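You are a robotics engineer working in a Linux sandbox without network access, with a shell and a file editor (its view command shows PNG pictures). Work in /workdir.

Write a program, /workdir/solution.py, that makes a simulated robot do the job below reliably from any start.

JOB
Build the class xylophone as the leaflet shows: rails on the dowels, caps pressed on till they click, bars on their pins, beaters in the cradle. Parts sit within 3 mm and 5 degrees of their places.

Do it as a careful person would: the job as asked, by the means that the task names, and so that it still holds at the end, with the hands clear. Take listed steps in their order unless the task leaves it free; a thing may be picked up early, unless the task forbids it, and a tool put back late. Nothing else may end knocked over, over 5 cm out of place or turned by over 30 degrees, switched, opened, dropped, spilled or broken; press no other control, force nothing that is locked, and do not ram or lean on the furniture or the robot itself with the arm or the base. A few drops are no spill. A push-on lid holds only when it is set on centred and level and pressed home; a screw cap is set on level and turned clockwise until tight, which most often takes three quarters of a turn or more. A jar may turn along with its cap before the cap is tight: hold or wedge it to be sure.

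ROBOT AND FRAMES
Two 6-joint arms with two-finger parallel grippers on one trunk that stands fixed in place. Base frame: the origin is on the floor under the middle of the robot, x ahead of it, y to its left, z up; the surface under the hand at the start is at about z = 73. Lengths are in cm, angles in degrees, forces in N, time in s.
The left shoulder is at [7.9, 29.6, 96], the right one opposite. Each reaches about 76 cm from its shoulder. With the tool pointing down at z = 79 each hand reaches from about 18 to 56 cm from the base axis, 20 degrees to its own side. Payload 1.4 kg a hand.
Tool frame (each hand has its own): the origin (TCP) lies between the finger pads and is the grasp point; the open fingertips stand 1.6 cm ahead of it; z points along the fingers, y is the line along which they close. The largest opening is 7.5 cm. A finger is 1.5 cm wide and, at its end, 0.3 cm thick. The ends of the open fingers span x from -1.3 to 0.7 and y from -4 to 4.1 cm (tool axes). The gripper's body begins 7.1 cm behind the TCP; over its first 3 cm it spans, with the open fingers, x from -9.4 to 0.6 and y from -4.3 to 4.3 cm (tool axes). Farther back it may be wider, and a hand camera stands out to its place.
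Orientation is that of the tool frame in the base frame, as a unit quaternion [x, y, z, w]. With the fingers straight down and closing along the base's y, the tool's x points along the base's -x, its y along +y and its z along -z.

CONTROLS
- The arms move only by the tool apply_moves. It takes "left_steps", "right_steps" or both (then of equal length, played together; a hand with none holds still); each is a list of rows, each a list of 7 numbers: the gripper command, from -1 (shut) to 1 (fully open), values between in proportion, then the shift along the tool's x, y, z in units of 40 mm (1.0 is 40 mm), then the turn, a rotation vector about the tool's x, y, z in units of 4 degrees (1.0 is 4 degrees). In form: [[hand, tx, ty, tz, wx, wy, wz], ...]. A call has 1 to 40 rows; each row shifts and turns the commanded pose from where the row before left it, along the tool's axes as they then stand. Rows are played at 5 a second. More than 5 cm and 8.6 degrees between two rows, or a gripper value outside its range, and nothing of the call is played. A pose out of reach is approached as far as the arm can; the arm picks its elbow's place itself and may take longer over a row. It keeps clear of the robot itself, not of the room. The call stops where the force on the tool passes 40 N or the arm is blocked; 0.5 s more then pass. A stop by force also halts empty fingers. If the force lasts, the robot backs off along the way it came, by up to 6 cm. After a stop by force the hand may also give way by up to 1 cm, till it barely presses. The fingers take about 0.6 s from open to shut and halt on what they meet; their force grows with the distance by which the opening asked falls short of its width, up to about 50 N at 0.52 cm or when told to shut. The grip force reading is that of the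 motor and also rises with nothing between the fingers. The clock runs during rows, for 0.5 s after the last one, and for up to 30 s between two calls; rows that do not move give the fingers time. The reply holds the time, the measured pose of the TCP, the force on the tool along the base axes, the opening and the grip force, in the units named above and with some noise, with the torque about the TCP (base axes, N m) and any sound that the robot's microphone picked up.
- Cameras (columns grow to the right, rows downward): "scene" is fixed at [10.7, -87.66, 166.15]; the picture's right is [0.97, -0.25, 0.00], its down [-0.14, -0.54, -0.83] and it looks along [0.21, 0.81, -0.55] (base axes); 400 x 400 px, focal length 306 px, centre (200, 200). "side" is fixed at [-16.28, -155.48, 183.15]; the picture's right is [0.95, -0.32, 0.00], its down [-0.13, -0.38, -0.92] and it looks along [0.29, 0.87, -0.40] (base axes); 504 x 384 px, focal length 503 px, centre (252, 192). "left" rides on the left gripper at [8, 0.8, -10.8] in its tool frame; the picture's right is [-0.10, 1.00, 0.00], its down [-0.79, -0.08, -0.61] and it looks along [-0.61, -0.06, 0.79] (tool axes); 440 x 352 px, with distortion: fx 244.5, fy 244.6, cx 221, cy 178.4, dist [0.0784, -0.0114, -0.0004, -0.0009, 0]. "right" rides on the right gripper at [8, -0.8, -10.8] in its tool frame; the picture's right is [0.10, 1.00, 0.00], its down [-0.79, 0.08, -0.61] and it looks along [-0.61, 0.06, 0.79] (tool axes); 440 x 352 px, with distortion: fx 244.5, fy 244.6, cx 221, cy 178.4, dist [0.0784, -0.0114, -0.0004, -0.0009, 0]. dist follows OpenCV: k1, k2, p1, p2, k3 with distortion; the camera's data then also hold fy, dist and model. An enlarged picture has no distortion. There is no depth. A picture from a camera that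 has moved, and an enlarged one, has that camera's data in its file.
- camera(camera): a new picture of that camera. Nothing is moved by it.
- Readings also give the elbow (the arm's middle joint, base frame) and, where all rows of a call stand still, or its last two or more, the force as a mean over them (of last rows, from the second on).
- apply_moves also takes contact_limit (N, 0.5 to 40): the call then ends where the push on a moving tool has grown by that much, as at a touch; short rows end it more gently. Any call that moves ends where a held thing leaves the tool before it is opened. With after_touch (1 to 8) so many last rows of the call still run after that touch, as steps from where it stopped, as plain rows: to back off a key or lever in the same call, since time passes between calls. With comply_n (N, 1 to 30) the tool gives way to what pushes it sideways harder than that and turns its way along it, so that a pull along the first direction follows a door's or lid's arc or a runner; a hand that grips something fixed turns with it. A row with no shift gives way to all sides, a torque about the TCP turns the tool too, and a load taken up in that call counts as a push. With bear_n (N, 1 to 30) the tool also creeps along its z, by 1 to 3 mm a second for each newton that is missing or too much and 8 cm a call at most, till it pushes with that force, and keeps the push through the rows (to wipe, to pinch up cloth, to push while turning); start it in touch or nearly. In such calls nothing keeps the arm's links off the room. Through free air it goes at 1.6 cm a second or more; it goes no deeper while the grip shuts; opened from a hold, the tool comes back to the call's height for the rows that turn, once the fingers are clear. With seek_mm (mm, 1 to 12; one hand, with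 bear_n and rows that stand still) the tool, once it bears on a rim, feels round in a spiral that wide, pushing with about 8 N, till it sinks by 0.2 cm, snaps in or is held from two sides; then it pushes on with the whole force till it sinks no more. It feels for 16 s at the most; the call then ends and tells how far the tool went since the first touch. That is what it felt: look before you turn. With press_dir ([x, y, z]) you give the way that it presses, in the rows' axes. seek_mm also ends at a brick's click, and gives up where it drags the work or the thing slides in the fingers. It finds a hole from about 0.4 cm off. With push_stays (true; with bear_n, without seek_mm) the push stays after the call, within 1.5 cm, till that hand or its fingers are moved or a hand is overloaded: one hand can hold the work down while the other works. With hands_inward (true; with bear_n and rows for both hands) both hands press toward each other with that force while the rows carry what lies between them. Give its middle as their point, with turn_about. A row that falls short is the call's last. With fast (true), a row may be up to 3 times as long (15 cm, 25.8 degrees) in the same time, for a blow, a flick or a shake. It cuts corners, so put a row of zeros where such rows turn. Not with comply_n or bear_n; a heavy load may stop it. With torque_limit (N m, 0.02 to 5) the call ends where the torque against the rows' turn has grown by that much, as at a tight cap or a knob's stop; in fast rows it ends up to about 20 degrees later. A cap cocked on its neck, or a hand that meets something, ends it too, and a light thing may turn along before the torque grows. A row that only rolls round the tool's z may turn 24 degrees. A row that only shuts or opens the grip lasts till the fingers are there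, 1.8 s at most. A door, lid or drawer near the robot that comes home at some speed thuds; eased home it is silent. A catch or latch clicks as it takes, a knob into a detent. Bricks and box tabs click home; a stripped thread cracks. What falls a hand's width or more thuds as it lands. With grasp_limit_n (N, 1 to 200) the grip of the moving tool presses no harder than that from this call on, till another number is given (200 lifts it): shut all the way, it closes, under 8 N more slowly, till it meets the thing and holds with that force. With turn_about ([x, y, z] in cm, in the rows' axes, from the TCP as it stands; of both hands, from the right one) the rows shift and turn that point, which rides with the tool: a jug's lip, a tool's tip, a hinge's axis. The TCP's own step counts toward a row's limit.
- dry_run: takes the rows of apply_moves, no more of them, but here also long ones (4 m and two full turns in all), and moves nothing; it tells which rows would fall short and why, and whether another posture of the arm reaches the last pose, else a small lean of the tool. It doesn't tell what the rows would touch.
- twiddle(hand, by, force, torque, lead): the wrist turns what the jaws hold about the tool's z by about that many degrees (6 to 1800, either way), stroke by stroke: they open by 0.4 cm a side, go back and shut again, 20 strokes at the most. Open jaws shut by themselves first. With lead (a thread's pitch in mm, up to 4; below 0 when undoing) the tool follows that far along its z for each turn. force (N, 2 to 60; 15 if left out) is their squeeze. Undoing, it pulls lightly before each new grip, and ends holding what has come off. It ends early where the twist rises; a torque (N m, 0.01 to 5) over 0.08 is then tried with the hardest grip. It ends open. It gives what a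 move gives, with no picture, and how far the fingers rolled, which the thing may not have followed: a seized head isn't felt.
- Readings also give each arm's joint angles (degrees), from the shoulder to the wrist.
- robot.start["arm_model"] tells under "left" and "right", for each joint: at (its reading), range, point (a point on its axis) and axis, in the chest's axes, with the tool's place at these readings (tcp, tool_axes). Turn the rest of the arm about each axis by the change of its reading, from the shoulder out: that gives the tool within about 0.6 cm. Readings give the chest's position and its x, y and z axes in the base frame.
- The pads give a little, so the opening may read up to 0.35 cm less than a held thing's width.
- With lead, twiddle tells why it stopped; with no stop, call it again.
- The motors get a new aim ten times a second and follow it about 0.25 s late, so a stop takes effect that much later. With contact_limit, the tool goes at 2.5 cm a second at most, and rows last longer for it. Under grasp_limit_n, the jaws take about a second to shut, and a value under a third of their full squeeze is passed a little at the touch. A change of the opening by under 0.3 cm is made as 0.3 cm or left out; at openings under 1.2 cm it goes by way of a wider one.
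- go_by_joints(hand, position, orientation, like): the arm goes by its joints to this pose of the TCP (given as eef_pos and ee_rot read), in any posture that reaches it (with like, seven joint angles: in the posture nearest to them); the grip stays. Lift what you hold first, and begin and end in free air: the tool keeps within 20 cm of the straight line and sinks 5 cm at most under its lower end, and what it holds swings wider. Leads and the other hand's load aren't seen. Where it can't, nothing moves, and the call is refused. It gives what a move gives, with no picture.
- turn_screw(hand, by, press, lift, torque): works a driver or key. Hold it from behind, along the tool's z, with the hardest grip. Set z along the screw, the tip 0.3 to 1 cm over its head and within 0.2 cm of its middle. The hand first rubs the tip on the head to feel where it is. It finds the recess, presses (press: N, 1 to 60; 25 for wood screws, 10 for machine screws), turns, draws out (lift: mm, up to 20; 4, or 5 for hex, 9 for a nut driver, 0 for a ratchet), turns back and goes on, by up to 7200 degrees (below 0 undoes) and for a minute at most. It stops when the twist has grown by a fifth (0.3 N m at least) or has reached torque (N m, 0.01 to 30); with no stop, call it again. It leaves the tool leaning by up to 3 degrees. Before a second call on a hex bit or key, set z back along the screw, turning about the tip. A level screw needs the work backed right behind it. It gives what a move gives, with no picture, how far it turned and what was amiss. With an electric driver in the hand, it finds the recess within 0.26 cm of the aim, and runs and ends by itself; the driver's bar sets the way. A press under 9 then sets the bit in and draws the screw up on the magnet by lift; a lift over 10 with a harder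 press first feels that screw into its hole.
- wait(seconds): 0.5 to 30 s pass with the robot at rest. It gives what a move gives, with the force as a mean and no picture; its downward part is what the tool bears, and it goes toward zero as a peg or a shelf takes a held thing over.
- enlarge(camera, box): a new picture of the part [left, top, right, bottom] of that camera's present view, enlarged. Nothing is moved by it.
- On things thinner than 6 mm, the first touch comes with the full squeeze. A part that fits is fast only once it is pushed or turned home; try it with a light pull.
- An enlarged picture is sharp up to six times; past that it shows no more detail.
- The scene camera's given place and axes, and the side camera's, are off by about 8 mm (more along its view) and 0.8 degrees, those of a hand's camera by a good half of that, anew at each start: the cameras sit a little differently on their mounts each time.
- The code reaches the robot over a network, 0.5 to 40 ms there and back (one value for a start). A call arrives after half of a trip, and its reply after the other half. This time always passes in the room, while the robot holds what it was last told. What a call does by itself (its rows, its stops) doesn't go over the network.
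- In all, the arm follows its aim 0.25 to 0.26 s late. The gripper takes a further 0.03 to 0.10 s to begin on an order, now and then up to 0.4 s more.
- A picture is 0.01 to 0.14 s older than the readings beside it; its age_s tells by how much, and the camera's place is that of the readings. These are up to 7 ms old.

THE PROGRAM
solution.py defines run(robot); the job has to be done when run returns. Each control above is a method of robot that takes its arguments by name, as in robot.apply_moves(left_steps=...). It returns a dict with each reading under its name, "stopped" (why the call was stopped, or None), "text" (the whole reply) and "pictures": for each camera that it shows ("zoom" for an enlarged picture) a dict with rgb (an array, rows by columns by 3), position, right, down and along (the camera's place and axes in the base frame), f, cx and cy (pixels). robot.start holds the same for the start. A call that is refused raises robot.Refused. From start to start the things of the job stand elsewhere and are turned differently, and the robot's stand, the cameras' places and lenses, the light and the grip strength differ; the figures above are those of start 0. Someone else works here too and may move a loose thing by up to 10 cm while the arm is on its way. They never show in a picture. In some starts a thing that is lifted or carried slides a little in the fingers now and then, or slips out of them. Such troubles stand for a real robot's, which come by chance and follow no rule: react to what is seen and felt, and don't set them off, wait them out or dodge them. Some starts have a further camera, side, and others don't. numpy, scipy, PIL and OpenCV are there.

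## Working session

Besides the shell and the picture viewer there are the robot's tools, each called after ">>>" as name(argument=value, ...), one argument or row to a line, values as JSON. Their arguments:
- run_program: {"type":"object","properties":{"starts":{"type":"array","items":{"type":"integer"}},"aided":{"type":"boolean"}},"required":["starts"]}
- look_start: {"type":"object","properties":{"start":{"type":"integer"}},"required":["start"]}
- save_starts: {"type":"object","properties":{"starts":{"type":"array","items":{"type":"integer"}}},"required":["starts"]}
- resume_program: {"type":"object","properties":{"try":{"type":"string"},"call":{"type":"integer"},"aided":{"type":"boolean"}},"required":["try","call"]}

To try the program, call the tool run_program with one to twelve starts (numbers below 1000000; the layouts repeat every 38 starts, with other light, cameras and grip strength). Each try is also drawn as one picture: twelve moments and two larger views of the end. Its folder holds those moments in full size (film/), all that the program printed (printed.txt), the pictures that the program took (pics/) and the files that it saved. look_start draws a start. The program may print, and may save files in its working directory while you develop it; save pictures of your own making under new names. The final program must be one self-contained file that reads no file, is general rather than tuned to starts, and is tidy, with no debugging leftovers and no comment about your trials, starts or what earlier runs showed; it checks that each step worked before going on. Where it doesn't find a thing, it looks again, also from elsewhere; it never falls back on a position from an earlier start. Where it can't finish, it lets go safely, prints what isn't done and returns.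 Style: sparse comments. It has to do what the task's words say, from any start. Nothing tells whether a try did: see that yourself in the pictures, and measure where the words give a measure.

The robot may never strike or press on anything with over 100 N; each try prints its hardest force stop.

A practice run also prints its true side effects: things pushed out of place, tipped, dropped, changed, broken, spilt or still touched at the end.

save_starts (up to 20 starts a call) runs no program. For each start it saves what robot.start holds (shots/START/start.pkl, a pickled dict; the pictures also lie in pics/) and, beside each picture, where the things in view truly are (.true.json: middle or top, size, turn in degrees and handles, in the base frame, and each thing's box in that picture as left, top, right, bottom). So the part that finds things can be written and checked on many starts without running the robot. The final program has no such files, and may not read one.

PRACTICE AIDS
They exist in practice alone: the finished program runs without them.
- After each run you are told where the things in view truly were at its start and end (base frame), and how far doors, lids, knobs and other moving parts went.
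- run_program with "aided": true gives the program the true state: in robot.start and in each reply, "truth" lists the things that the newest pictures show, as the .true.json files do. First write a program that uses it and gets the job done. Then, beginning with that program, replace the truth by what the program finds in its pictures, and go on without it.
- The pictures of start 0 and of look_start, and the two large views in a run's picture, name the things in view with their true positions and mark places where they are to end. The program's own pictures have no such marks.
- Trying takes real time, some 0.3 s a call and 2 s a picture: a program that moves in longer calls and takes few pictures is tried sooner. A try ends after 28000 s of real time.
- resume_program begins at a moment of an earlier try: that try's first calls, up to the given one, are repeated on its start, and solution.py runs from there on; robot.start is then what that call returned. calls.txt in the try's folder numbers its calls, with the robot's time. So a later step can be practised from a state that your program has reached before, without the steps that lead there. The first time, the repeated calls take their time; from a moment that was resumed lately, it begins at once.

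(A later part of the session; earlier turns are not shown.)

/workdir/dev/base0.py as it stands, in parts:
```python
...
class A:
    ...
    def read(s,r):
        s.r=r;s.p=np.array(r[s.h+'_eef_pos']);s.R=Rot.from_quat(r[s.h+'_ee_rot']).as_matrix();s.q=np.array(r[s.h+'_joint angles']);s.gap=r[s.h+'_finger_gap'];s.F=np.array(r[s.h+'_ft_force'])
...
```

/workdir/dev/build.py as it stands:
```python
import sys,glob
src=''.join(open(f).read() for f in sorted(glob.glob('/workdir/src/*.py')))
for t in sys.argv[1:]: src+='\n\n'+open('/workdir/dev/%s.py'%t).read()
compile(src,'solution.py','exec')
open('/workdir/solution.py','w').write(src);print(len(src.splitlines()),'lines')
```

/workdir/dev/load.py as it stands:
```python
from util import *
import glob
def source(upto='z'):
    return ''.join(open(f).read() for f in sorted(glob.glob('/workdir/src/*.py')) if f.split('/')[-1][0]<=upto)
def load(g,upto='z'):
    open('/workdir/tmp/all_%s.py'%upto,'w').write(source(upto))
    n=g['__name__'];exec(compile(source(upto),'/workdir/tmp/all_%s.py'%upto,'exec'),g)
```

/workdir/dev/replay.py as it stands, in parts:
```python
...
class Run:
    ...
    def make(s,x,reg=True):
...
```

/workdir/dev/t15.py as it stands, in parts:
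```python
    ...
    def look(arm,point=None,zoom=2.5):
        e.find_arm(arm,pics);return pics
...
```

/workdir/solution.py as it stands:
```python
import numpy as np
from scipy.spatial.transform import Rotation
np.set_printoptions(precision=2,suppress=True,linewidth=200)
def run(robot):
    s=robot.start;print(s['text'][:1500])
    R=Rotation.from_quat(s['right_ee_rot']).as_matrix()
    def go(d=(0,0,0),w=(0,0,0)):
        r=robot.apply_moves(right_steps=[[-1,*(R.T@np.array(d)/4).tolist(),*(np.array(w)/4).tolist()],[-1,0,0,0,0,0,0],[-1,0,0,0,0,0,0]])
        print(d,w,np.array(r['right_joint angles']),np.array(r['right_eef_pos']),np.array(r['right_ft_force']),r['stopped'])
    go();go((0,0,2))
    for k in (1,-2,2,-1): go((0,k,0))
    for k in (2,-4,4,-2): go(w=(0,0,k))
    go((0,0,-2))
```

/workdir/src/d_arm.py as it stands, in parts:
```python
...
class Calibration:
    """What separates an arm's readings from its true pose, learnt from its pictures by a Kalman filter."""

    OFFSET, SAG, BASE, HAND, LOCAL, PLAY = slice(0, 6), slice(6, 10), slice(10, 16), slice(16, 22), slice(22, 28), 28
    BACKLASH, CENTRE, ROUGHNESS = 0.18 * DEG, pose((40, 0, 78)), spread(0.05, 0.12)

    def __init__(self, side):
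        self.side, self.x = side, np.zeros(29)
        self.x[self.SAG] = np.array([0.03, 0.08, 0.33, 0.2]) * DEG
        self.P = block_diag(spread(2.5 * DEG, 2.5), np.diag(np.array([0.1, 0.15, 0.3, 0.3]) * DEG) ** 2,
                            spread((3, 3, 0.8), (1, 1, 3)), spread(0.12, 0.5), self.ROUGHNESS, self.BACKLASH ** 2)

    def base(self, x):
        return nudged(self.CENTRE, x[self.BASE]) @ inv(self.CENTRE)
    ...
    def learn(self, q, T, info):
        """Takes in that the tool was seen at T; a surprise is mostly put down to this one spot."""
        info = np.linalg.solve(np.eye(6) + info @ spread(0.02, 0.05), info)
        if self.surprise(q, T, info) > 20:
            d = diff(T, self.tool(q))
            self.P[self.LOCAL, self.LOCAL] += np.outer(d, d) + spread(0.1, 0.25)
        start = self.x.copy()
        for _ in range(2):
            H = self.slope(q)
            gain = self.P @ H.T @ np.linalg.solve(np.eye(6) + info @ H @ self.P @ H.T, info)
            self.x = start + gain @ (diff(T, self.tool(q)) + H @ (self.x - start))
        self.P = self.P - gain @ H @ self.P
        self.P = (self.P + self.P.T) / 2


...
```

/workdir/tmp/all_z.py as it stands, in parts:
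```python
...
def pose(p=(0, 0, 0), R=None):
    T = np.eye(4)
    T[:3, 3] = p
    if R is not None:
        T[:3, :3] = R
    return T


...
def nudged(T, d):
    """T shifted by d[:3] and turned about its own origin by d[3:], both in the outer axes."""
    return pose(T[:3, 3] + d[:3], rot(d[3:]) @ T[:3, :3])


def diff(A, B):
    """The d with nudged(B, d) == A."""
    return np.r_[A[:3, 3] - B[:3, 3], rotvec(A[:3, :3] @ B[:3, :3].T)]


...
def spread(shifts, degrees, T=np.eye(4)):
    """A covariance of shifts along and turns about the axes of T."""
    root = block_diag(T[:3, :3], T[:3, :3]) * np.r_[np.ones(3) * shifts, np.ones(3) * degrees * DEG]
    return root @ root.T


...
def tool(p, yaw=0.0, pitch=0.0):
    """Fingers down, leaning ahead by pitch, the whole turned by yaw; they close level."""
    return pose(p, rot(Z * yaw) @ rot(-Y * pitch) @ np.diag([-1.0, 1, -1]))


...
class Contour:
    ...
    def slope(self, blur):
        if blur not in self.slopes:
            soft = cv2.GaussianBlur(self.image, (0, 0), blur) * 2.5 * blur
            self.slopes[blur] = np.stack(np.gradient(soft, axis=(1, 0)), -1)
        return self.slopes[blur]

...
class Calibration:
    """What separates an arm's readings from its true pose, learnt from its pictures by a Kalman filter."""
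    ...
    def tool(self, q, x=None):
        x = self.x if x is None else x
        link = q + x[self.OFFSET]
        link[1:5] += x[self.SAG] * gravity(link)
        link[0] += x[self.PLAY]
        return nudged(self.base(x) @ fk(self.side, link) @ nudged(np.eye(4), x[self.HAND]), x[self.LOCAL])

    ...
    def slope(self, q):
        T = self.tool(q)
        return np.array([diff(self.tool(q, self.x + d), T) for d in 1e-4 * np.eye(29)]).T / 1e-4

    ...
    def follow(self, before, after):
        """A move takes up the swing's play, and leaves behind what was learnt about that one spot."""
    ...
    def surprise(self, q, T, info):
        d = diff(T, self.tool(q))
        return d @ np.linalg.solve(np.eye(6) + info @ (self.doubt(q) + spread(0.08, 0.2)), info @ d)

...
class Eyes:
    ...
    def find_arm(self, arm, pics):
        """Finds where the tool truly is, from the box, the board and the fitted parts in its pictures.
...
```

```bash
cd /workdir/dev && nproc && cat > t17.py <<'EOF'
from replay import *
out=[]
for d in sorted(glob.glob('/workdir/runs/0[23]*/snaps.pkl')):
    name=d.split('/')[3]
    if int(name[:3])<26: continue
    try: r=Run(name+'/')
    except Exception as x: continue
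    for side in (1,-1):
        S=[x for x in r.snaps if x['side']==side]
        if len(S)<25 or len(S[0]['cal'][0])!=29: continue
        c=Calibration(side);late=S[-1]['cal'][0].copy();late[22:]=0;errs=[]
        for k in range(4):
            x=S[k+1]['cal'][0].copy();x[22:]=0
            d6=diff(c.tool(S[k]['q'],x),c.tool(S[k]['q'],late));errs.append(np.linalg.norm(d6[:3]))
        out.append((errs[0],name,side,np.array(errs),len(r.files)>0))
print(len(out),np.percentile([o[0] for o in out],(10,50,75,90,95)))
for o in sorted(out,key=lambda o:-o[0])[:14]: print(o[1:])
print(sorted({o[1][:3] for o in out if o[4]}))
EOF
python3 t17.py
```

```text
2Traceback (most recent call last):
  File "/workdir/dev/t17.py", line 16, in <module>
    print(len(out),np.percentile([o[0] for o in out],(10,50,75,90,95)))
                   ~~~~~~~~~~~~~^^^^^^^^^^^^^^^^^^^^^^^^^^^^^^^^^^^^^^
    return _quantile_unchecked(
        a, q, axis, out, overwrite_input, method, keepdims, weights)
    return _ureduce(a,
                    func=_quantile_ureduce_func,
    ...<5 lines>...
                    overwrite_input=overwrite_input,
                    method=method)
    r = func(a, **kwargs)
    result = _quantile(arr,
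                       quantiles=q,
    ...<2 lines>...
                       out=out,
                       weights=wgt)
    slices_having_nans = np.isnan(arr[-1, ...])
                                  ~~~^^^^^^^^^
IndexError: index -1 is out of bounds for axis 0 with size 0
```

```bash
cd /workdir/dev && sed -i "s|Run(name+'/')|Run(name)|" t17.py && python3 t17.py
```

```text
123 [0.09 0.21 0.27 0.34 0.38]
('029_start320', -1, array([1.34, 0.64, 0.17, 0.2 ]), True)
('028_start257', 1, array([0.59, 0.29, 0.4 , 0.11]), True)
('027_start193', 1, array([0.53, 0.32, 0.44, 0.22]), True)
('030_start306', 1, array([0.51, 0.54, 0.5 , 0.19]), True)
('031_start409', 1, array([0.5 , 0.16, 0.36, 0.1 ]), True)
('028_start228', -1, array([0.41, 0.16, 0.14, 0.09]), True)
('030_start310', -1, array([0.38, 0.06, 0.25, 1.03]), True)
('027_start215', 1, array([0.38, 0.02, 0.21, 0.13]), True)
('026_start189', 1, array([0.37, 0.35, 0.33, 0.3 ]), True)
('027_start199', -1, array([0.37, 0.3 , 0.22, 0.1 ]), True)
('028_start189', 1, array([0.36, 0.36, 0.34, 0.25]), True)
('028_start184', -1, array([0.35, 0.37, 0.26, 0.17]), True)
('026_start176', 1, array([0.34, 0.27, 0.32, 0.25]), True)
('030_start326', -1, array([0.34, 0.28, 0.24, 0.17]), True)
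['026', '027', '028', '029', '030', '031', '033']
```

```bash
cd /workdir/dev && mkdir -p ../tmp/meas && cat > t18.py <<'EOF'
from replay import *
names=[d.split('/')[3] for d in sorted(glob.glob('/workdir/runs/03[013]*/snaps.pkl'))]+['029_start320']
got=[]
old=Calibration.learn
def learn(s,q,T,info): got.append((T,info))
Calibration.learn=learn
for name in names[int(sys.argv[1])::2]:
    r=Run(name);M=[]
    for x in r.snaps:
        got.clear()
        try: r.make(x)
        except Exception as err: continue
        M.append(dict(side=x['side'],call=x['call'],q=x['q'],x=x['cal'][0],P=x['cal'][1],m=got[0] if got else None,holds=x['holds']))
    pickle.dump(M,open('/workdir/tmp/meas/%s.pkl'%name,'wb'));print(name,len(M),sum(m['m'] is not None for m in M),flush=True)
EOF
(python3 t18.py 0 > ../tmp/m0.txt 2>&1 & python3 t18.py 1 > ../tmp/m1.txt 2>&1; wait); cat ../tmp/m0.txt ../tmp/m1.txt | tr '\n' ';'
```

```text
Still running in the background as job /tmp/bash_jobs.1000/b05994502845 (pid 13376).
```

```bash
cd /workdir/dev && cat > t19.py <<'EOF'
from replay import *
def variant(eps=0,scale=0,drift=0,soft=0):
    class C(Calibration):
        def __init__(s,side):
            Calibration.__init__(s,side);s.P0=s.P.copy();s.P0[22:,22:]=0;s.n=0
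        def learn(self,q,T,info):
            floor=spread(0.02,0.05)+soft*spread(1,1.5)/5**max(self.n-1,0)*(self.n>0);self.n+=1
            info=np.linalg.solve(np.eye(6)+info@floor,info)
            self.P+=drift*self.P0
            if self.surprise(q,T,info)>20:
                d=diff(T,self.tool(q));self.P[self.LOCAL,self.LOCAL]+=np.outer(d,d)+spread(0.1,0.25)
                self.P+=self.P0*(eps+scale*(d[:3]@d[:3])/100);ST[0]+=1
            start=self.x.copy()
            for _ in range(2):
                H=self.slope(q);gain=self.P@H.T@np.linalg.solve(np.eye(6)+info@H@self.P@H.T,info)
                self.x=start+gain@(diff(T,self.tool(q))+H@(self.x-start))
            self.P=self.P-gain@H@self.P;self.P=(self.P+self.P.T)/2
    return C
ST=[0]
def go(C,M,wrong):
    errs=[]
    for side in (1,-1):
        S=[m for m in M if m['side']==side][:45];c=C(side);c.x=S[0]['x'].copy();c.P=S[0]['P'].copy();c.n=1;q=S[0]['q'];E=[]
        for k,m in enumerate(S):
            c.follow(q,m['q']);q=m['q'];c.x[28]=m['x'][28]
            if m['m'] is None: continue
            T,info=m['m']
            if k==0 and wrong: T=nudged(T,np.r_[.3,1.8*wrong,1.2,np.array([-1.2*wrong,1.9,-.7*wrong])*DEG])
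            d=diff(T,c.tool(q));S_=spread(.15,.3);seen=S_@np.linalg.solve(np.eye(6)+info@S_,info@d)
            c.learn(q,T,info);d=diff(T,c.tool(q));post=S_@np.linalg.solve(np.eye(6)+info@S_,info@d)
            E.append((k,np.linalg.norm(seen[:3]),np.linalg.norm(seen[3:])/DEG,np.linalg.norm(post[:3]),np.linalg.norm(post[3:])/DEG))
        errs+=E
    return errs
Ms=[pickle.load(open(f,'rb')) for f in sorted(glob.glob('/workdir/tmp/meas/*.pkl'))][:int(sys.argv[1])]
for kw in eval(sys.argv[2]):
    for wrong in (0,1):
        ST[0]=0;E=np.array([e for k,M in enumerate(Ms) for e in go(variant(**kw),M,wrong*(-1)**k)])
        print(kw,'wrong' if wrong else 'right','surprises',ST[0],'/',len(E),' '.join('%d-%d: %s'%(a,b,np.round(1000*np.sqrt((E[(E[:,0]>=a)&(E[:,0]<b),1:]**2).mean(0))).astype(int)) for a,b in ((4,12),(12,24),(24,45))),flush=True)
EOF
sleep 200; cat ../tmp/m0.txt ../tmp/m1.txt | tr '\n' ';'
```

```text
030_start306 128 120;030_start313 142 138;030_start355 155 149;031_start400 128 127;031_start402 122 119;031_start408 125 117;031_start418 122 120;031_start425 125 125;031_start437 152 149;033_start472 134 128;030_start310 139 123;030_start326 131 127;030_start393 156 153;031_start401 116 113;031_start404 55 52;031_start409 123 117;031_start419 124 122;031_start431 153 147;031_start445 151 149;029_start320 141 135;
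```

```bash
cd /workdir/dev && (timeout 550 python3 t19.py 19 "[{},dict(eps=0.01),dict(scale=1),dict(scale=4)]" > ../tmp/v0.txt 2>&1 & timeout 550 python3 t19.py 19 "[dict(drift=1e-4),dict(soft=1),dict(soft=1,scale=1),dict(soft=0.3)]" > ../tmp/v1.txt 2>&1; wait); cat ../tmp/v0.txt ../tmp/v1.txt
```

```text
{} right surprises 7 / 1554 4-12: [176 313  33 108] 12-24: [115 232  31 101] 24-45: [106 215  28  94]
{} wrong surprises 795 / 1554 4-12: [1312 1084   37   97] 12-24: [944 831  42 116] 24-45: [562 561  45 129]
{'eps': 0.01} right surprises 7 / 1554 4-12: [177 313  33 107] 12-24: [115 232  27  98] 24-45: [106 215  28  93]
{'eps': 0.01} wrong surprises 139 / 1554 4-12: [813 711  38 107] 12-24: [234 302  28 100] 24-45: [109 226  28  94]
{'scale': 1} right surprises 7 / 1554 4-12: [177 313  33 107] 12-24: [115 232  27  99] 24-45: [106 215  28  93]
{'scale': 1} wrong surprises 58 / 1554 4-12: [272 371  32  98] 12-24: [119 245  27  98] 24-45: [108 220  28  94]
{'scale': 4} right surprises 7 / 1554 4-12: [178 313  33 107] 12-24: [115 231  27  98] 24-45: [106 215  28  93]
{'scale': 4} wrong surprises 43 / 1554 4-12: [185 298  29  93] 12-24: [117 238  26  96] 24-45: [107 218  27  93]
{'drift': 0.0001} right surprises 7 / 1554 4-12: [175 310  30 102] 12-24: [118 234  23  91] 24-45: [111 212  22  82]
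{'drift': 0.0001} wrong surprises 607 / 1554 4-12: [1300 1085   35  106] 12-24: [851 809  37 123] 24-45: [342 458  33 120]
{'soft': 1} right surprises 4 / 1554 4-12: [185 320  26  90] 12-24: [117 239  26  96] 24-45: [108 218  28  93]
{'soft': 1} wrong surprises 4 / 1554 4-12: [186 318  26  89] 12-24: [117 239  26  95] 24-45: [108 219  28  93]
{'soft': 1, 'scale': 1} right surprises 4 / 1554 4-12: [186 320  26  90] 12-24: [117 239  25  95] 24-45: [108 218  27  93]
{'soft': 1, 'scale': 1} wrong surprises 4 / 1554 4-12: [186 318  25  89] 12-24: [117 238  25  95] 24-45: [108 218  27  93]
{'soft': 0.3} right surprises 5 / 1554 4-12: [176 311  27  95] 12-24: [115 239  26  97] 24-45: [107 217  28  93]
{'soft': 0.3} wrong surprises 4 / 1554 4-12: [181 306  28  93] 12-24: [116 238  26  96] 24-45: [108 218  28  93]
```

```bash
cd /workdir/dev && sed -i -e 's/def variant(eps=0,scale=0,drift=0,soft=0)/def variant(eps=0,scale=0,drift=0,soft=0,kappa=0,fade=0)/' -e 's|self.n+=1$|self.n+=1;floor=floor+kappa*self.doubt(q)|' -e 's|(eps+scale\*(d\[:3\]@d\[:3\])/100)|(eps+(scale+fade/self.n**2)*(d[:3]@d[:3])/100)|' -e 's/def go(C,M,wrong)/def go(C,M,wrong,at)/' -e 's/if k==0 and wrong: T=nudged(T,np.r_\[\(.*\)\])$/if k==at: T=nudged(T,np.r_[\1]*(1 if at==0 else .5))/' -e 's/for wrong in (0,1):/for at in (-1,0,1,2,11):/' -e 's/wrong\*(-1)\*\*k)\]/(-1)**k,at) if e[0]!=at]/' -e "s/'wrong' if wrong else 'right'/at/" t19.py && (timeout 570 python3 t19.py 10 "[{},dict(kappa=.1),dict(kappa=.1,scale=1)]" > ../tmp/v0.txt 2>&1 & timeout 570 python3 t19.py 10 "[dict(scale=2),dict(kappa=.1,fade=40),dict(fade=40)]" > ../tmp/v1.txt 2>&1; wait); cat ../tmp/v0.txt ../tmp/v1.txt | sed 's/surprises//'
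```

```text
{} -1  2 / 828 4-12: [151 309  34 111] 12-24: [115 236  26 101] 24-45: [100 210  28  92]
{} 0  426 / 808 4-12: [1244 1085   39   94] 12-24: [945 857  40 123] 24-45: [561 567  45 131]
{} 1  20 / 808 4-12: [227 365  40 117] 12-24: [132 249  26 101] 24-45: [102 209  28  92]
{} 2  20 / 808 4-12: [265 385  44 122] 12-24: [134 272  28 105] 24-45: [108 212  29  92]
{} 11  28 / 809 4-12: [153 303  33 108] 12-24: [186 271  26 100] 24-45: [100 219  28  94]
{'kappa': 0.1} -1  1 / 828 4-12: [152 303  30 101] 12-24: [114 243  28 101] 24-45: [101 211  31  95]
{'kappa': 0.1} 0  5 / 808 4-12: [184 307  33  96] 12-24: [116 241  28 100] 24-45: [101 212  31  95]
{'kappa': 0.1} 1  1 / 808 4-12: [220 331  41 105] 12-24: [121 249  29 103] 24-45: [101 213  31  95]
{'kappa': 0.1} 2  2 / 808 4-12: [215 358  43 110] 12-24: [122 248  29 103] 24-45: [102 209  31  94]
{'kappa': 0.1} 11  27 / 809 4-12: [153 298  29  99] 12-24: [186 280  28 100] 24-45: [101 219  31  96]
{'kappa': 0.1, 'scale': 1} -1  1 / 828 4-12: [152 303  30 101] 12-24: [114 243  28 101] 24-45: [101 211  31  95]
{'kappa': 0.1, 'scale': 1} 0  5 / 808 4-12: [170 301  32  96] 12-24: [116 241  28 100] 24-45: [101 212  31  94]
{'kappa': 0.1, 'scale': 1} 1  1 / 808 4-12: [220 331  41 105] 12-24: [121 249  29 103] 24-45: [101 212  31  95]
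{'kappa': 0.1, 'scale': 1} 2  2 / 808 4-12: [212 355  42 109] 12-24: [122 247  29 102] 24-45: [102 209  31  94]
{'kappa': 0.1, 'scale': 1} 11  27 / 809 4-12: [153 298  29  99] 12-24: [190 287  25  92] 24-45: [102 215  30  92]
{'scale': 2} -1  2 / 828 4-12: [151 310  34 111] 12-24: [115 236  26 100] 24-45: [101 209  28  92]
{'scale': 2} 0  22 / 808 4-12: [171 304  30  96] 12-24: [116 241  25  98] 24-45: [101 210  28  91]
{'scale': 2} 1  16 / 808 4-12: [198 331  35 106] 12-24: [128 252  25 100] 24-45: [101 210  28  91]
{'scale': 2} 2  17 / 808 4-12: [235 367  34 104] 12-24: [127 262  26 102] 24-45: [105 212  28  91]
{'scale': 2} 11  28 / 809 4-12: [153 303  33 107] 12-24: [190 280  21  88] 24-45: [101 214  27  88]
{'kappa': 0.1, 'fade': 40} -1  1 / 828 4-12: [152 303  30 101] 12-24: [114 243  28 101] 24-45: [101 211  31  95]
{'kappa': 0.1, 'fade': 40} 0  5 / 808 4-12: [167 300  32  96] 12-24: [115 242  28 100] 24-45: [101 212  31  94]
{'kappa': 0.1, 'fade': 40} 1  1 / 808 4-12: [220 331  41 105] 12-24: [121 249  29 103] 24-45: [101 213  31  95]
{'kappa': 0.1, 'fade': 40} 2  2 / 808 4-12: [212 355  41 109] 12-24: [122 247  29 102] 24-45: [102 209  31  94]
{'kappa': 0.1, 'fade': 40} 11  27 / 809 4-12: [153 298  29  99] 12-24: [189 284  26  94] 24-45: [102 217  30  93]
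{'fade': 40} -1  2 / 828 4-12: [151 310  34 111] 12-24: [115 236  26 100] 24-45: [100 209  28  92]
{'fade': 40} 0  21 / 808 4-12: [159 288  29  95] 12-24: [116 241  25  98] 24-45: [101 210  28  91]
{'fade': 40} 1  16 / 808 4-12: [199 329  35 105] 12-24: [127 251  25 100] 24-45: [101 210  28  91]
{'fade': 40} 2  17 / 808 4-12: [236 366  34 104] 12-24: [128 262  26 102] 24-45: [105 212  28  91]
{'fade': 40} 11  28 / 809 4-12: [153 303  33 107] 12-24: [188 273  23  92] 24-45: [100 216  27  91]
```

```bash
cd /workdir && python3 - <<'EOF'
p='src/d_arm.py';s=open(p).read()
a='''        self.P = block_diag(spread(2.5 * DEG, 2.5), np.diag(np.array([0.1, 0.15, 0.3, 0.3]) * DEG) ** 2,
                            spread((3, 3, 0.8), (1, 1, 3)), spread(0.12, 0.5), self.ROUGHNESS, self.BACKLASH ** 2)
'''
b='''        self.P = block_diag(self.PRIOR, self.ROUGHNESS, self.BACKLASH ** 2)
'''
assert a in s;s=s.replace(a,b)
a='''    BACKLASH, CENTRE, ROUGHNESS = 0.18 * DEG, pose((40, 0, 78)), spread(0.05, 0.12)
'''
b=a+'''    PRIOR = block_diag(spread(2.5 * DEG, 2.5), np.diag(np.array([0.1, 0.15, 0.3, 0.3]) * DEG) ** 2,
                       spread((3, 3, 0.8), (1, 1, 3)), spread(0.12, 0.5))
'''
assert a in s;s=s.replace(a,b)
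a='''        """Takes in that the tool was seen at T; a surprise is mostly put down to this one spot."""
'''
b='''        """Takes in that the tool was seen at T; a surprise is put down to this spot, or to a mistaken earlier look."""
'''
assert a in s;s=s.replace(a,b)
a='''            self.P[self.LOCAL, self.LOCAL] += np.outer(d, d) + spread(0.1, 0.25)
'''
b='''            self.P += block_diag(0.02 * (d[:3] @ d[:3]) * self.PRIOR, np.outer(d, d) + spread(0.1, 0.25), 0)
'''
assert a in s;s=s.replace(a,b)
open(p,'w').write(s)
EOF
awk 'length>120' src/*.py; cd dev; python3 t15.py | cut -c1-200
cat > t20.py <<'EOF'
from replay import *
r=Run('029_start320');S=[x for x in r.snaps if x['side']<0][:22];cal=S[0]['cal'];q=S[0]['q']
for x in S:
    y=dict(x);c=Calibration(-1);c.x,c.P=(v.copy() for v in cal);c.follow(q,x['q']);c.x[28]=x['cal'][0][28];y['cal']=c.x,c.P;q=x['q']
    o=[]
    for z in (x,y):
        e,a,pics=r.make(z,False);T=a.T;ok=e.find_arm(a,pics);o.append('%d %.2f'%(ok,np.linalg.norm(diff(a.T,T)[:3])))
    cal=a.cal.x,a.cal.P;print(x['call'],'old',o[0],'new',o[1],end=' | ')
EOF
python3 t20.py
```

```text
37 True 0.75/217 [ 2.4 -1.7 -1.6  1.1  1.2  1.7] | 0.77/226 [ 0. -0.  0.  0.  0.  0.]
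42 True 0.82/194 [0.2 1.1 0.2 0.5 0.2 0.1] | 0.82/195 [ 0.1  0.1  0.1 -0.1  0.4 -0. ]
47 True 0.80/107 [-0.7 -0.4  0.5 -0.5  0.3 -0.4] | 0.78/106 [ 0.1  0.1  0.1 -0.1  0.5 -0.1]
51 True 0.70/107 [ 0.2  0.3 -0.3  0.2  2.  -0.4] | 0.72/109 [ 0.2  0.2  0.2 -0.5  0.6 -0.2]
57 True 0.73/86 [ 0.1  0.1  0.   0.1  0.3 -0.2]
68 False 0.87/21 [-0.   0.1 -0.  -0.1  0.2 -0. ] | 0.86/22 [ 0.1  0.4  0.1 -0.8  0.4 -0.3]
79 False 0.70/70 [ 0.2  0.   0.  -1.   0.5 -0.4] | 0.50/61 [ 0.5 -0.3 -0.4 -2.   0.9 -0.7]
89 True 0.93/104 [ 0.  -0.1  0.3 -0.3 -0.1 -0.1]
99 True 0.92/106 [-0.2 -0.2  0.1 -0.1 -0.3 -0.1]
109 True 0.82/265 [ 0.1  0.8 -0.1 -0.1  0.7  0.2] | 0.86/272 [ 0.1  0.3  0.2 -0.6  0.5 -0.3]
119 True 0.76/171 [ 0.1  0.9 -0.  -0.4  0.5 -0.3] | 0.75/170 [-0.   0.1  0.  -0.2 -0.  -0.1]
124 ['0.92/400 [-0.3 -0.   0.5 -0.   0.5 -0.8]', '0.91/395 [-0.   0.   0.  -0.   0.1 -0.1]'] [ 37.39 -12.99  74.2 ]
132 ['0.92/290 [-0.2  0.  -0.1  0.  -0.2 -0. ]', '0.82/504 [ 0.   0.  -0.  -0.  -0.3 -0. ]'] [ 37.43 -12.98  74.19]
141 ['0.91/287 [-0.  -0.  -0.   0.  -0.2 -0.1]', '0.82/530 [-0.  -0.   0.   0.  -0.1  0.1]'] [ 37.43 -12.99  74.21]
148 ['0.97/283 [-0.2 -0.  -0.1  0.2 -0.6 -0. ]', '0.78/437 [0.  0.  0.1 0.2 1.3 0. ]'] 
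     miss [-0.46 -0.92  4.34  0.17 -0.95  4.35] sd [0.05 0.04 0.04 0.1  0.1  0.11]
154 ['0.97/128 [-0.1 -0.3  0.1 -0.1 -0.2 -0.3]', '0.85/574 [-0.   0.   0.   0.   0.2  0.1]'] 
     miss [-0.56 -0.38  2.34 -0.25 -0.4   2.51] sd [0.05 0.04 0.04 0.1  0.09 0.12]
166 ['0.90/176 [-0.1  0.2  0.   0.1 -0.2  0.1]', '0.83/542 [-0.   0.   0.  -0.2  0.5 -0.2]'] 
     miss [ 0.27 -0.87  2.26  0.39 -0.88  2.58] sd [0.04 0.04 0.04 0.09 0.08 0.11]
177 ['0.89/145 [-0.1  0.2  0.   0.1 -0.1  0.1]', '0.83/548 [-0.  -0.   0.  -0.3  0.3  0. ]'] 
     miss [-0.25 -0.7   2.72  0.16 -0.72  2.53] sd [0.04 0.03 0.03 0.09 0.08 0.1 ]
192 ['0.95/147 [-0.1  0.   0.1  0.  -0.1 -0. ]', '0.82/554 [-0.   0.   0.  -0.1  0.1  0.1]'] 
     miss [-0.06 -0.47  2.27  0.28 -0.49  2.4 ] sd [0.04 0.03 0.03 0.08 0.07 0.1 ]
205 ['0.94/144 [-0.1  0.1  0.   0.  -0.   0.1]', '0.81/547 [-0.   0.   0.   0.   0.2  0.1]'] 
     miss [-0.3  -0.45  2.49  0.15 -0.48  2.41] sd [0.04 0.03 0.03 0.08 0.07 0.1 ]
217 ['0.94/174 [-0.1  0.2  0.   0.  -0.   0.1]', '0.81/529 [-0.   0.   0.  -0.2  0.2 -0.1]'] 
     miss [-0.15 -0.32  2.96  0.32 -0.34  2.33] sd [0.04 0.03 0.03 0.08 0.07 0.1 ]
229 ['0.92/143 [ 0.  -0.2  0.1 -0.  -0.1 -0.2]', '0.82/551 [-0. -0.  0. -0. -0.  0.]'] 
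     miss [-0.17 -0.61  2.34  0.15 -0.62  2.43] sd [0.04 0.03 0.03 0.08 0.07 0.1 ]
40 old 1 2.66 new 1 2.66 | 44 old 1 1.20 new 1 0.38 | 49 old 1 0.52 new 1 0.13 | 53 old 1 0.69 new 1 0.25 | 59 old 1 0.07 new 1 0.06 | 69 old 0 0.00 new 0 0.00 | 79 old 1 0.38 new 1 0.10 | 89 old 1 0.15 new 1 0.02 | 95 old 1 0.36 new 1 0.14 | 104 old 1 0.13 new 1 0.08 | 111 old 1 0.20 new 1 0.13 | 119 old 1 0.05 new 1 0.07 | 128 old 1 0.05 new 1 0.06 | 134 old 1 0.05 new 1 0.07 | 140 old 1 0.10 new 1 0.05 | 149 old 1 0.04 new 1 0.05 | 156 old 1 0.16 new 1 0.05 | 163 old 1 0.03 new 1 0.05 | 171 old 1 0.02 new 1 0.05 | 177 old 1 0.06 new 1 0.05 | 232 old 1 0.12 new 1 0.17 | 241 old 1 0.07 new 1 0.08 | 
```

```bash
cd /workdir && python3 dev/build.py dbg && timeout 560 python3 dev/mock.py 5 2>&1 | tail -3 | cut -c1-400; python3 dev/build.py && cp solution.py tmp/final_b.py && diff tmp/final_a.py solution.py
```

```text
2025 lines
MOCK hand hits right [47.84 -4.23 82.07] t 556.5999999999931 gap 2.885830714593064
rai@79 rai@124 cap@169 cap@209 cap@250 cap@291 red@334 set0 ora@408 yel@451 gre@496 tea@542 blu@588 pur@633 pin@679 set0 bea@754 bea@798 set2 | looks 12 real 116
not in place: []
1889 lines
596a597,598
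>     PRIOR = block_diag(spread(2.5 * DEG, 2.5), np.diag(np.array([0.1, 0.15, 0.3, 0.3]) * DEG) ** 2,
>                        spread((3, 3, 0.8), (1, 1, 3)), spread(0.12, 0.5))
601,602c603
<         self.P = block_diag(spread(2.5 * DEG, 2.5), np.diag(np.array([0.1, 0.15, 0.3, 0.3]) * DEG) ** 2,
<                             spread((3, 3, 0.8), (1, 1, 3)), spread(0.12, 0.5), self.ROUGHNESS, self.BACKLASH ** 2)
---
>         self.P = block_diag(self.PRIOR, self.ROUGHNESS, self.BACKLASH ** 2)
648c649
<         """Takes in that the tool was seen at T; a surprise is mostly put down to this one spot."""
---
>         """Takes in that the tool was seen at T; a surprise is put down to this spot, or to a mistaken earlier look."""
652c653
<             self.P[self.LOCAL, self.LOCAL] += np.outer(d, d) + spread(0.1, 0.25)
---
>             self.P += block_diag(0.02 * (d[:3] @ d[:3]) * self.PRIOR, np.outer(d, d) + spread(0.1, 0.25), 0)
```

```bash
cd /workdir && python3 dev/build.py dbg
```

```text
2025 lines
```

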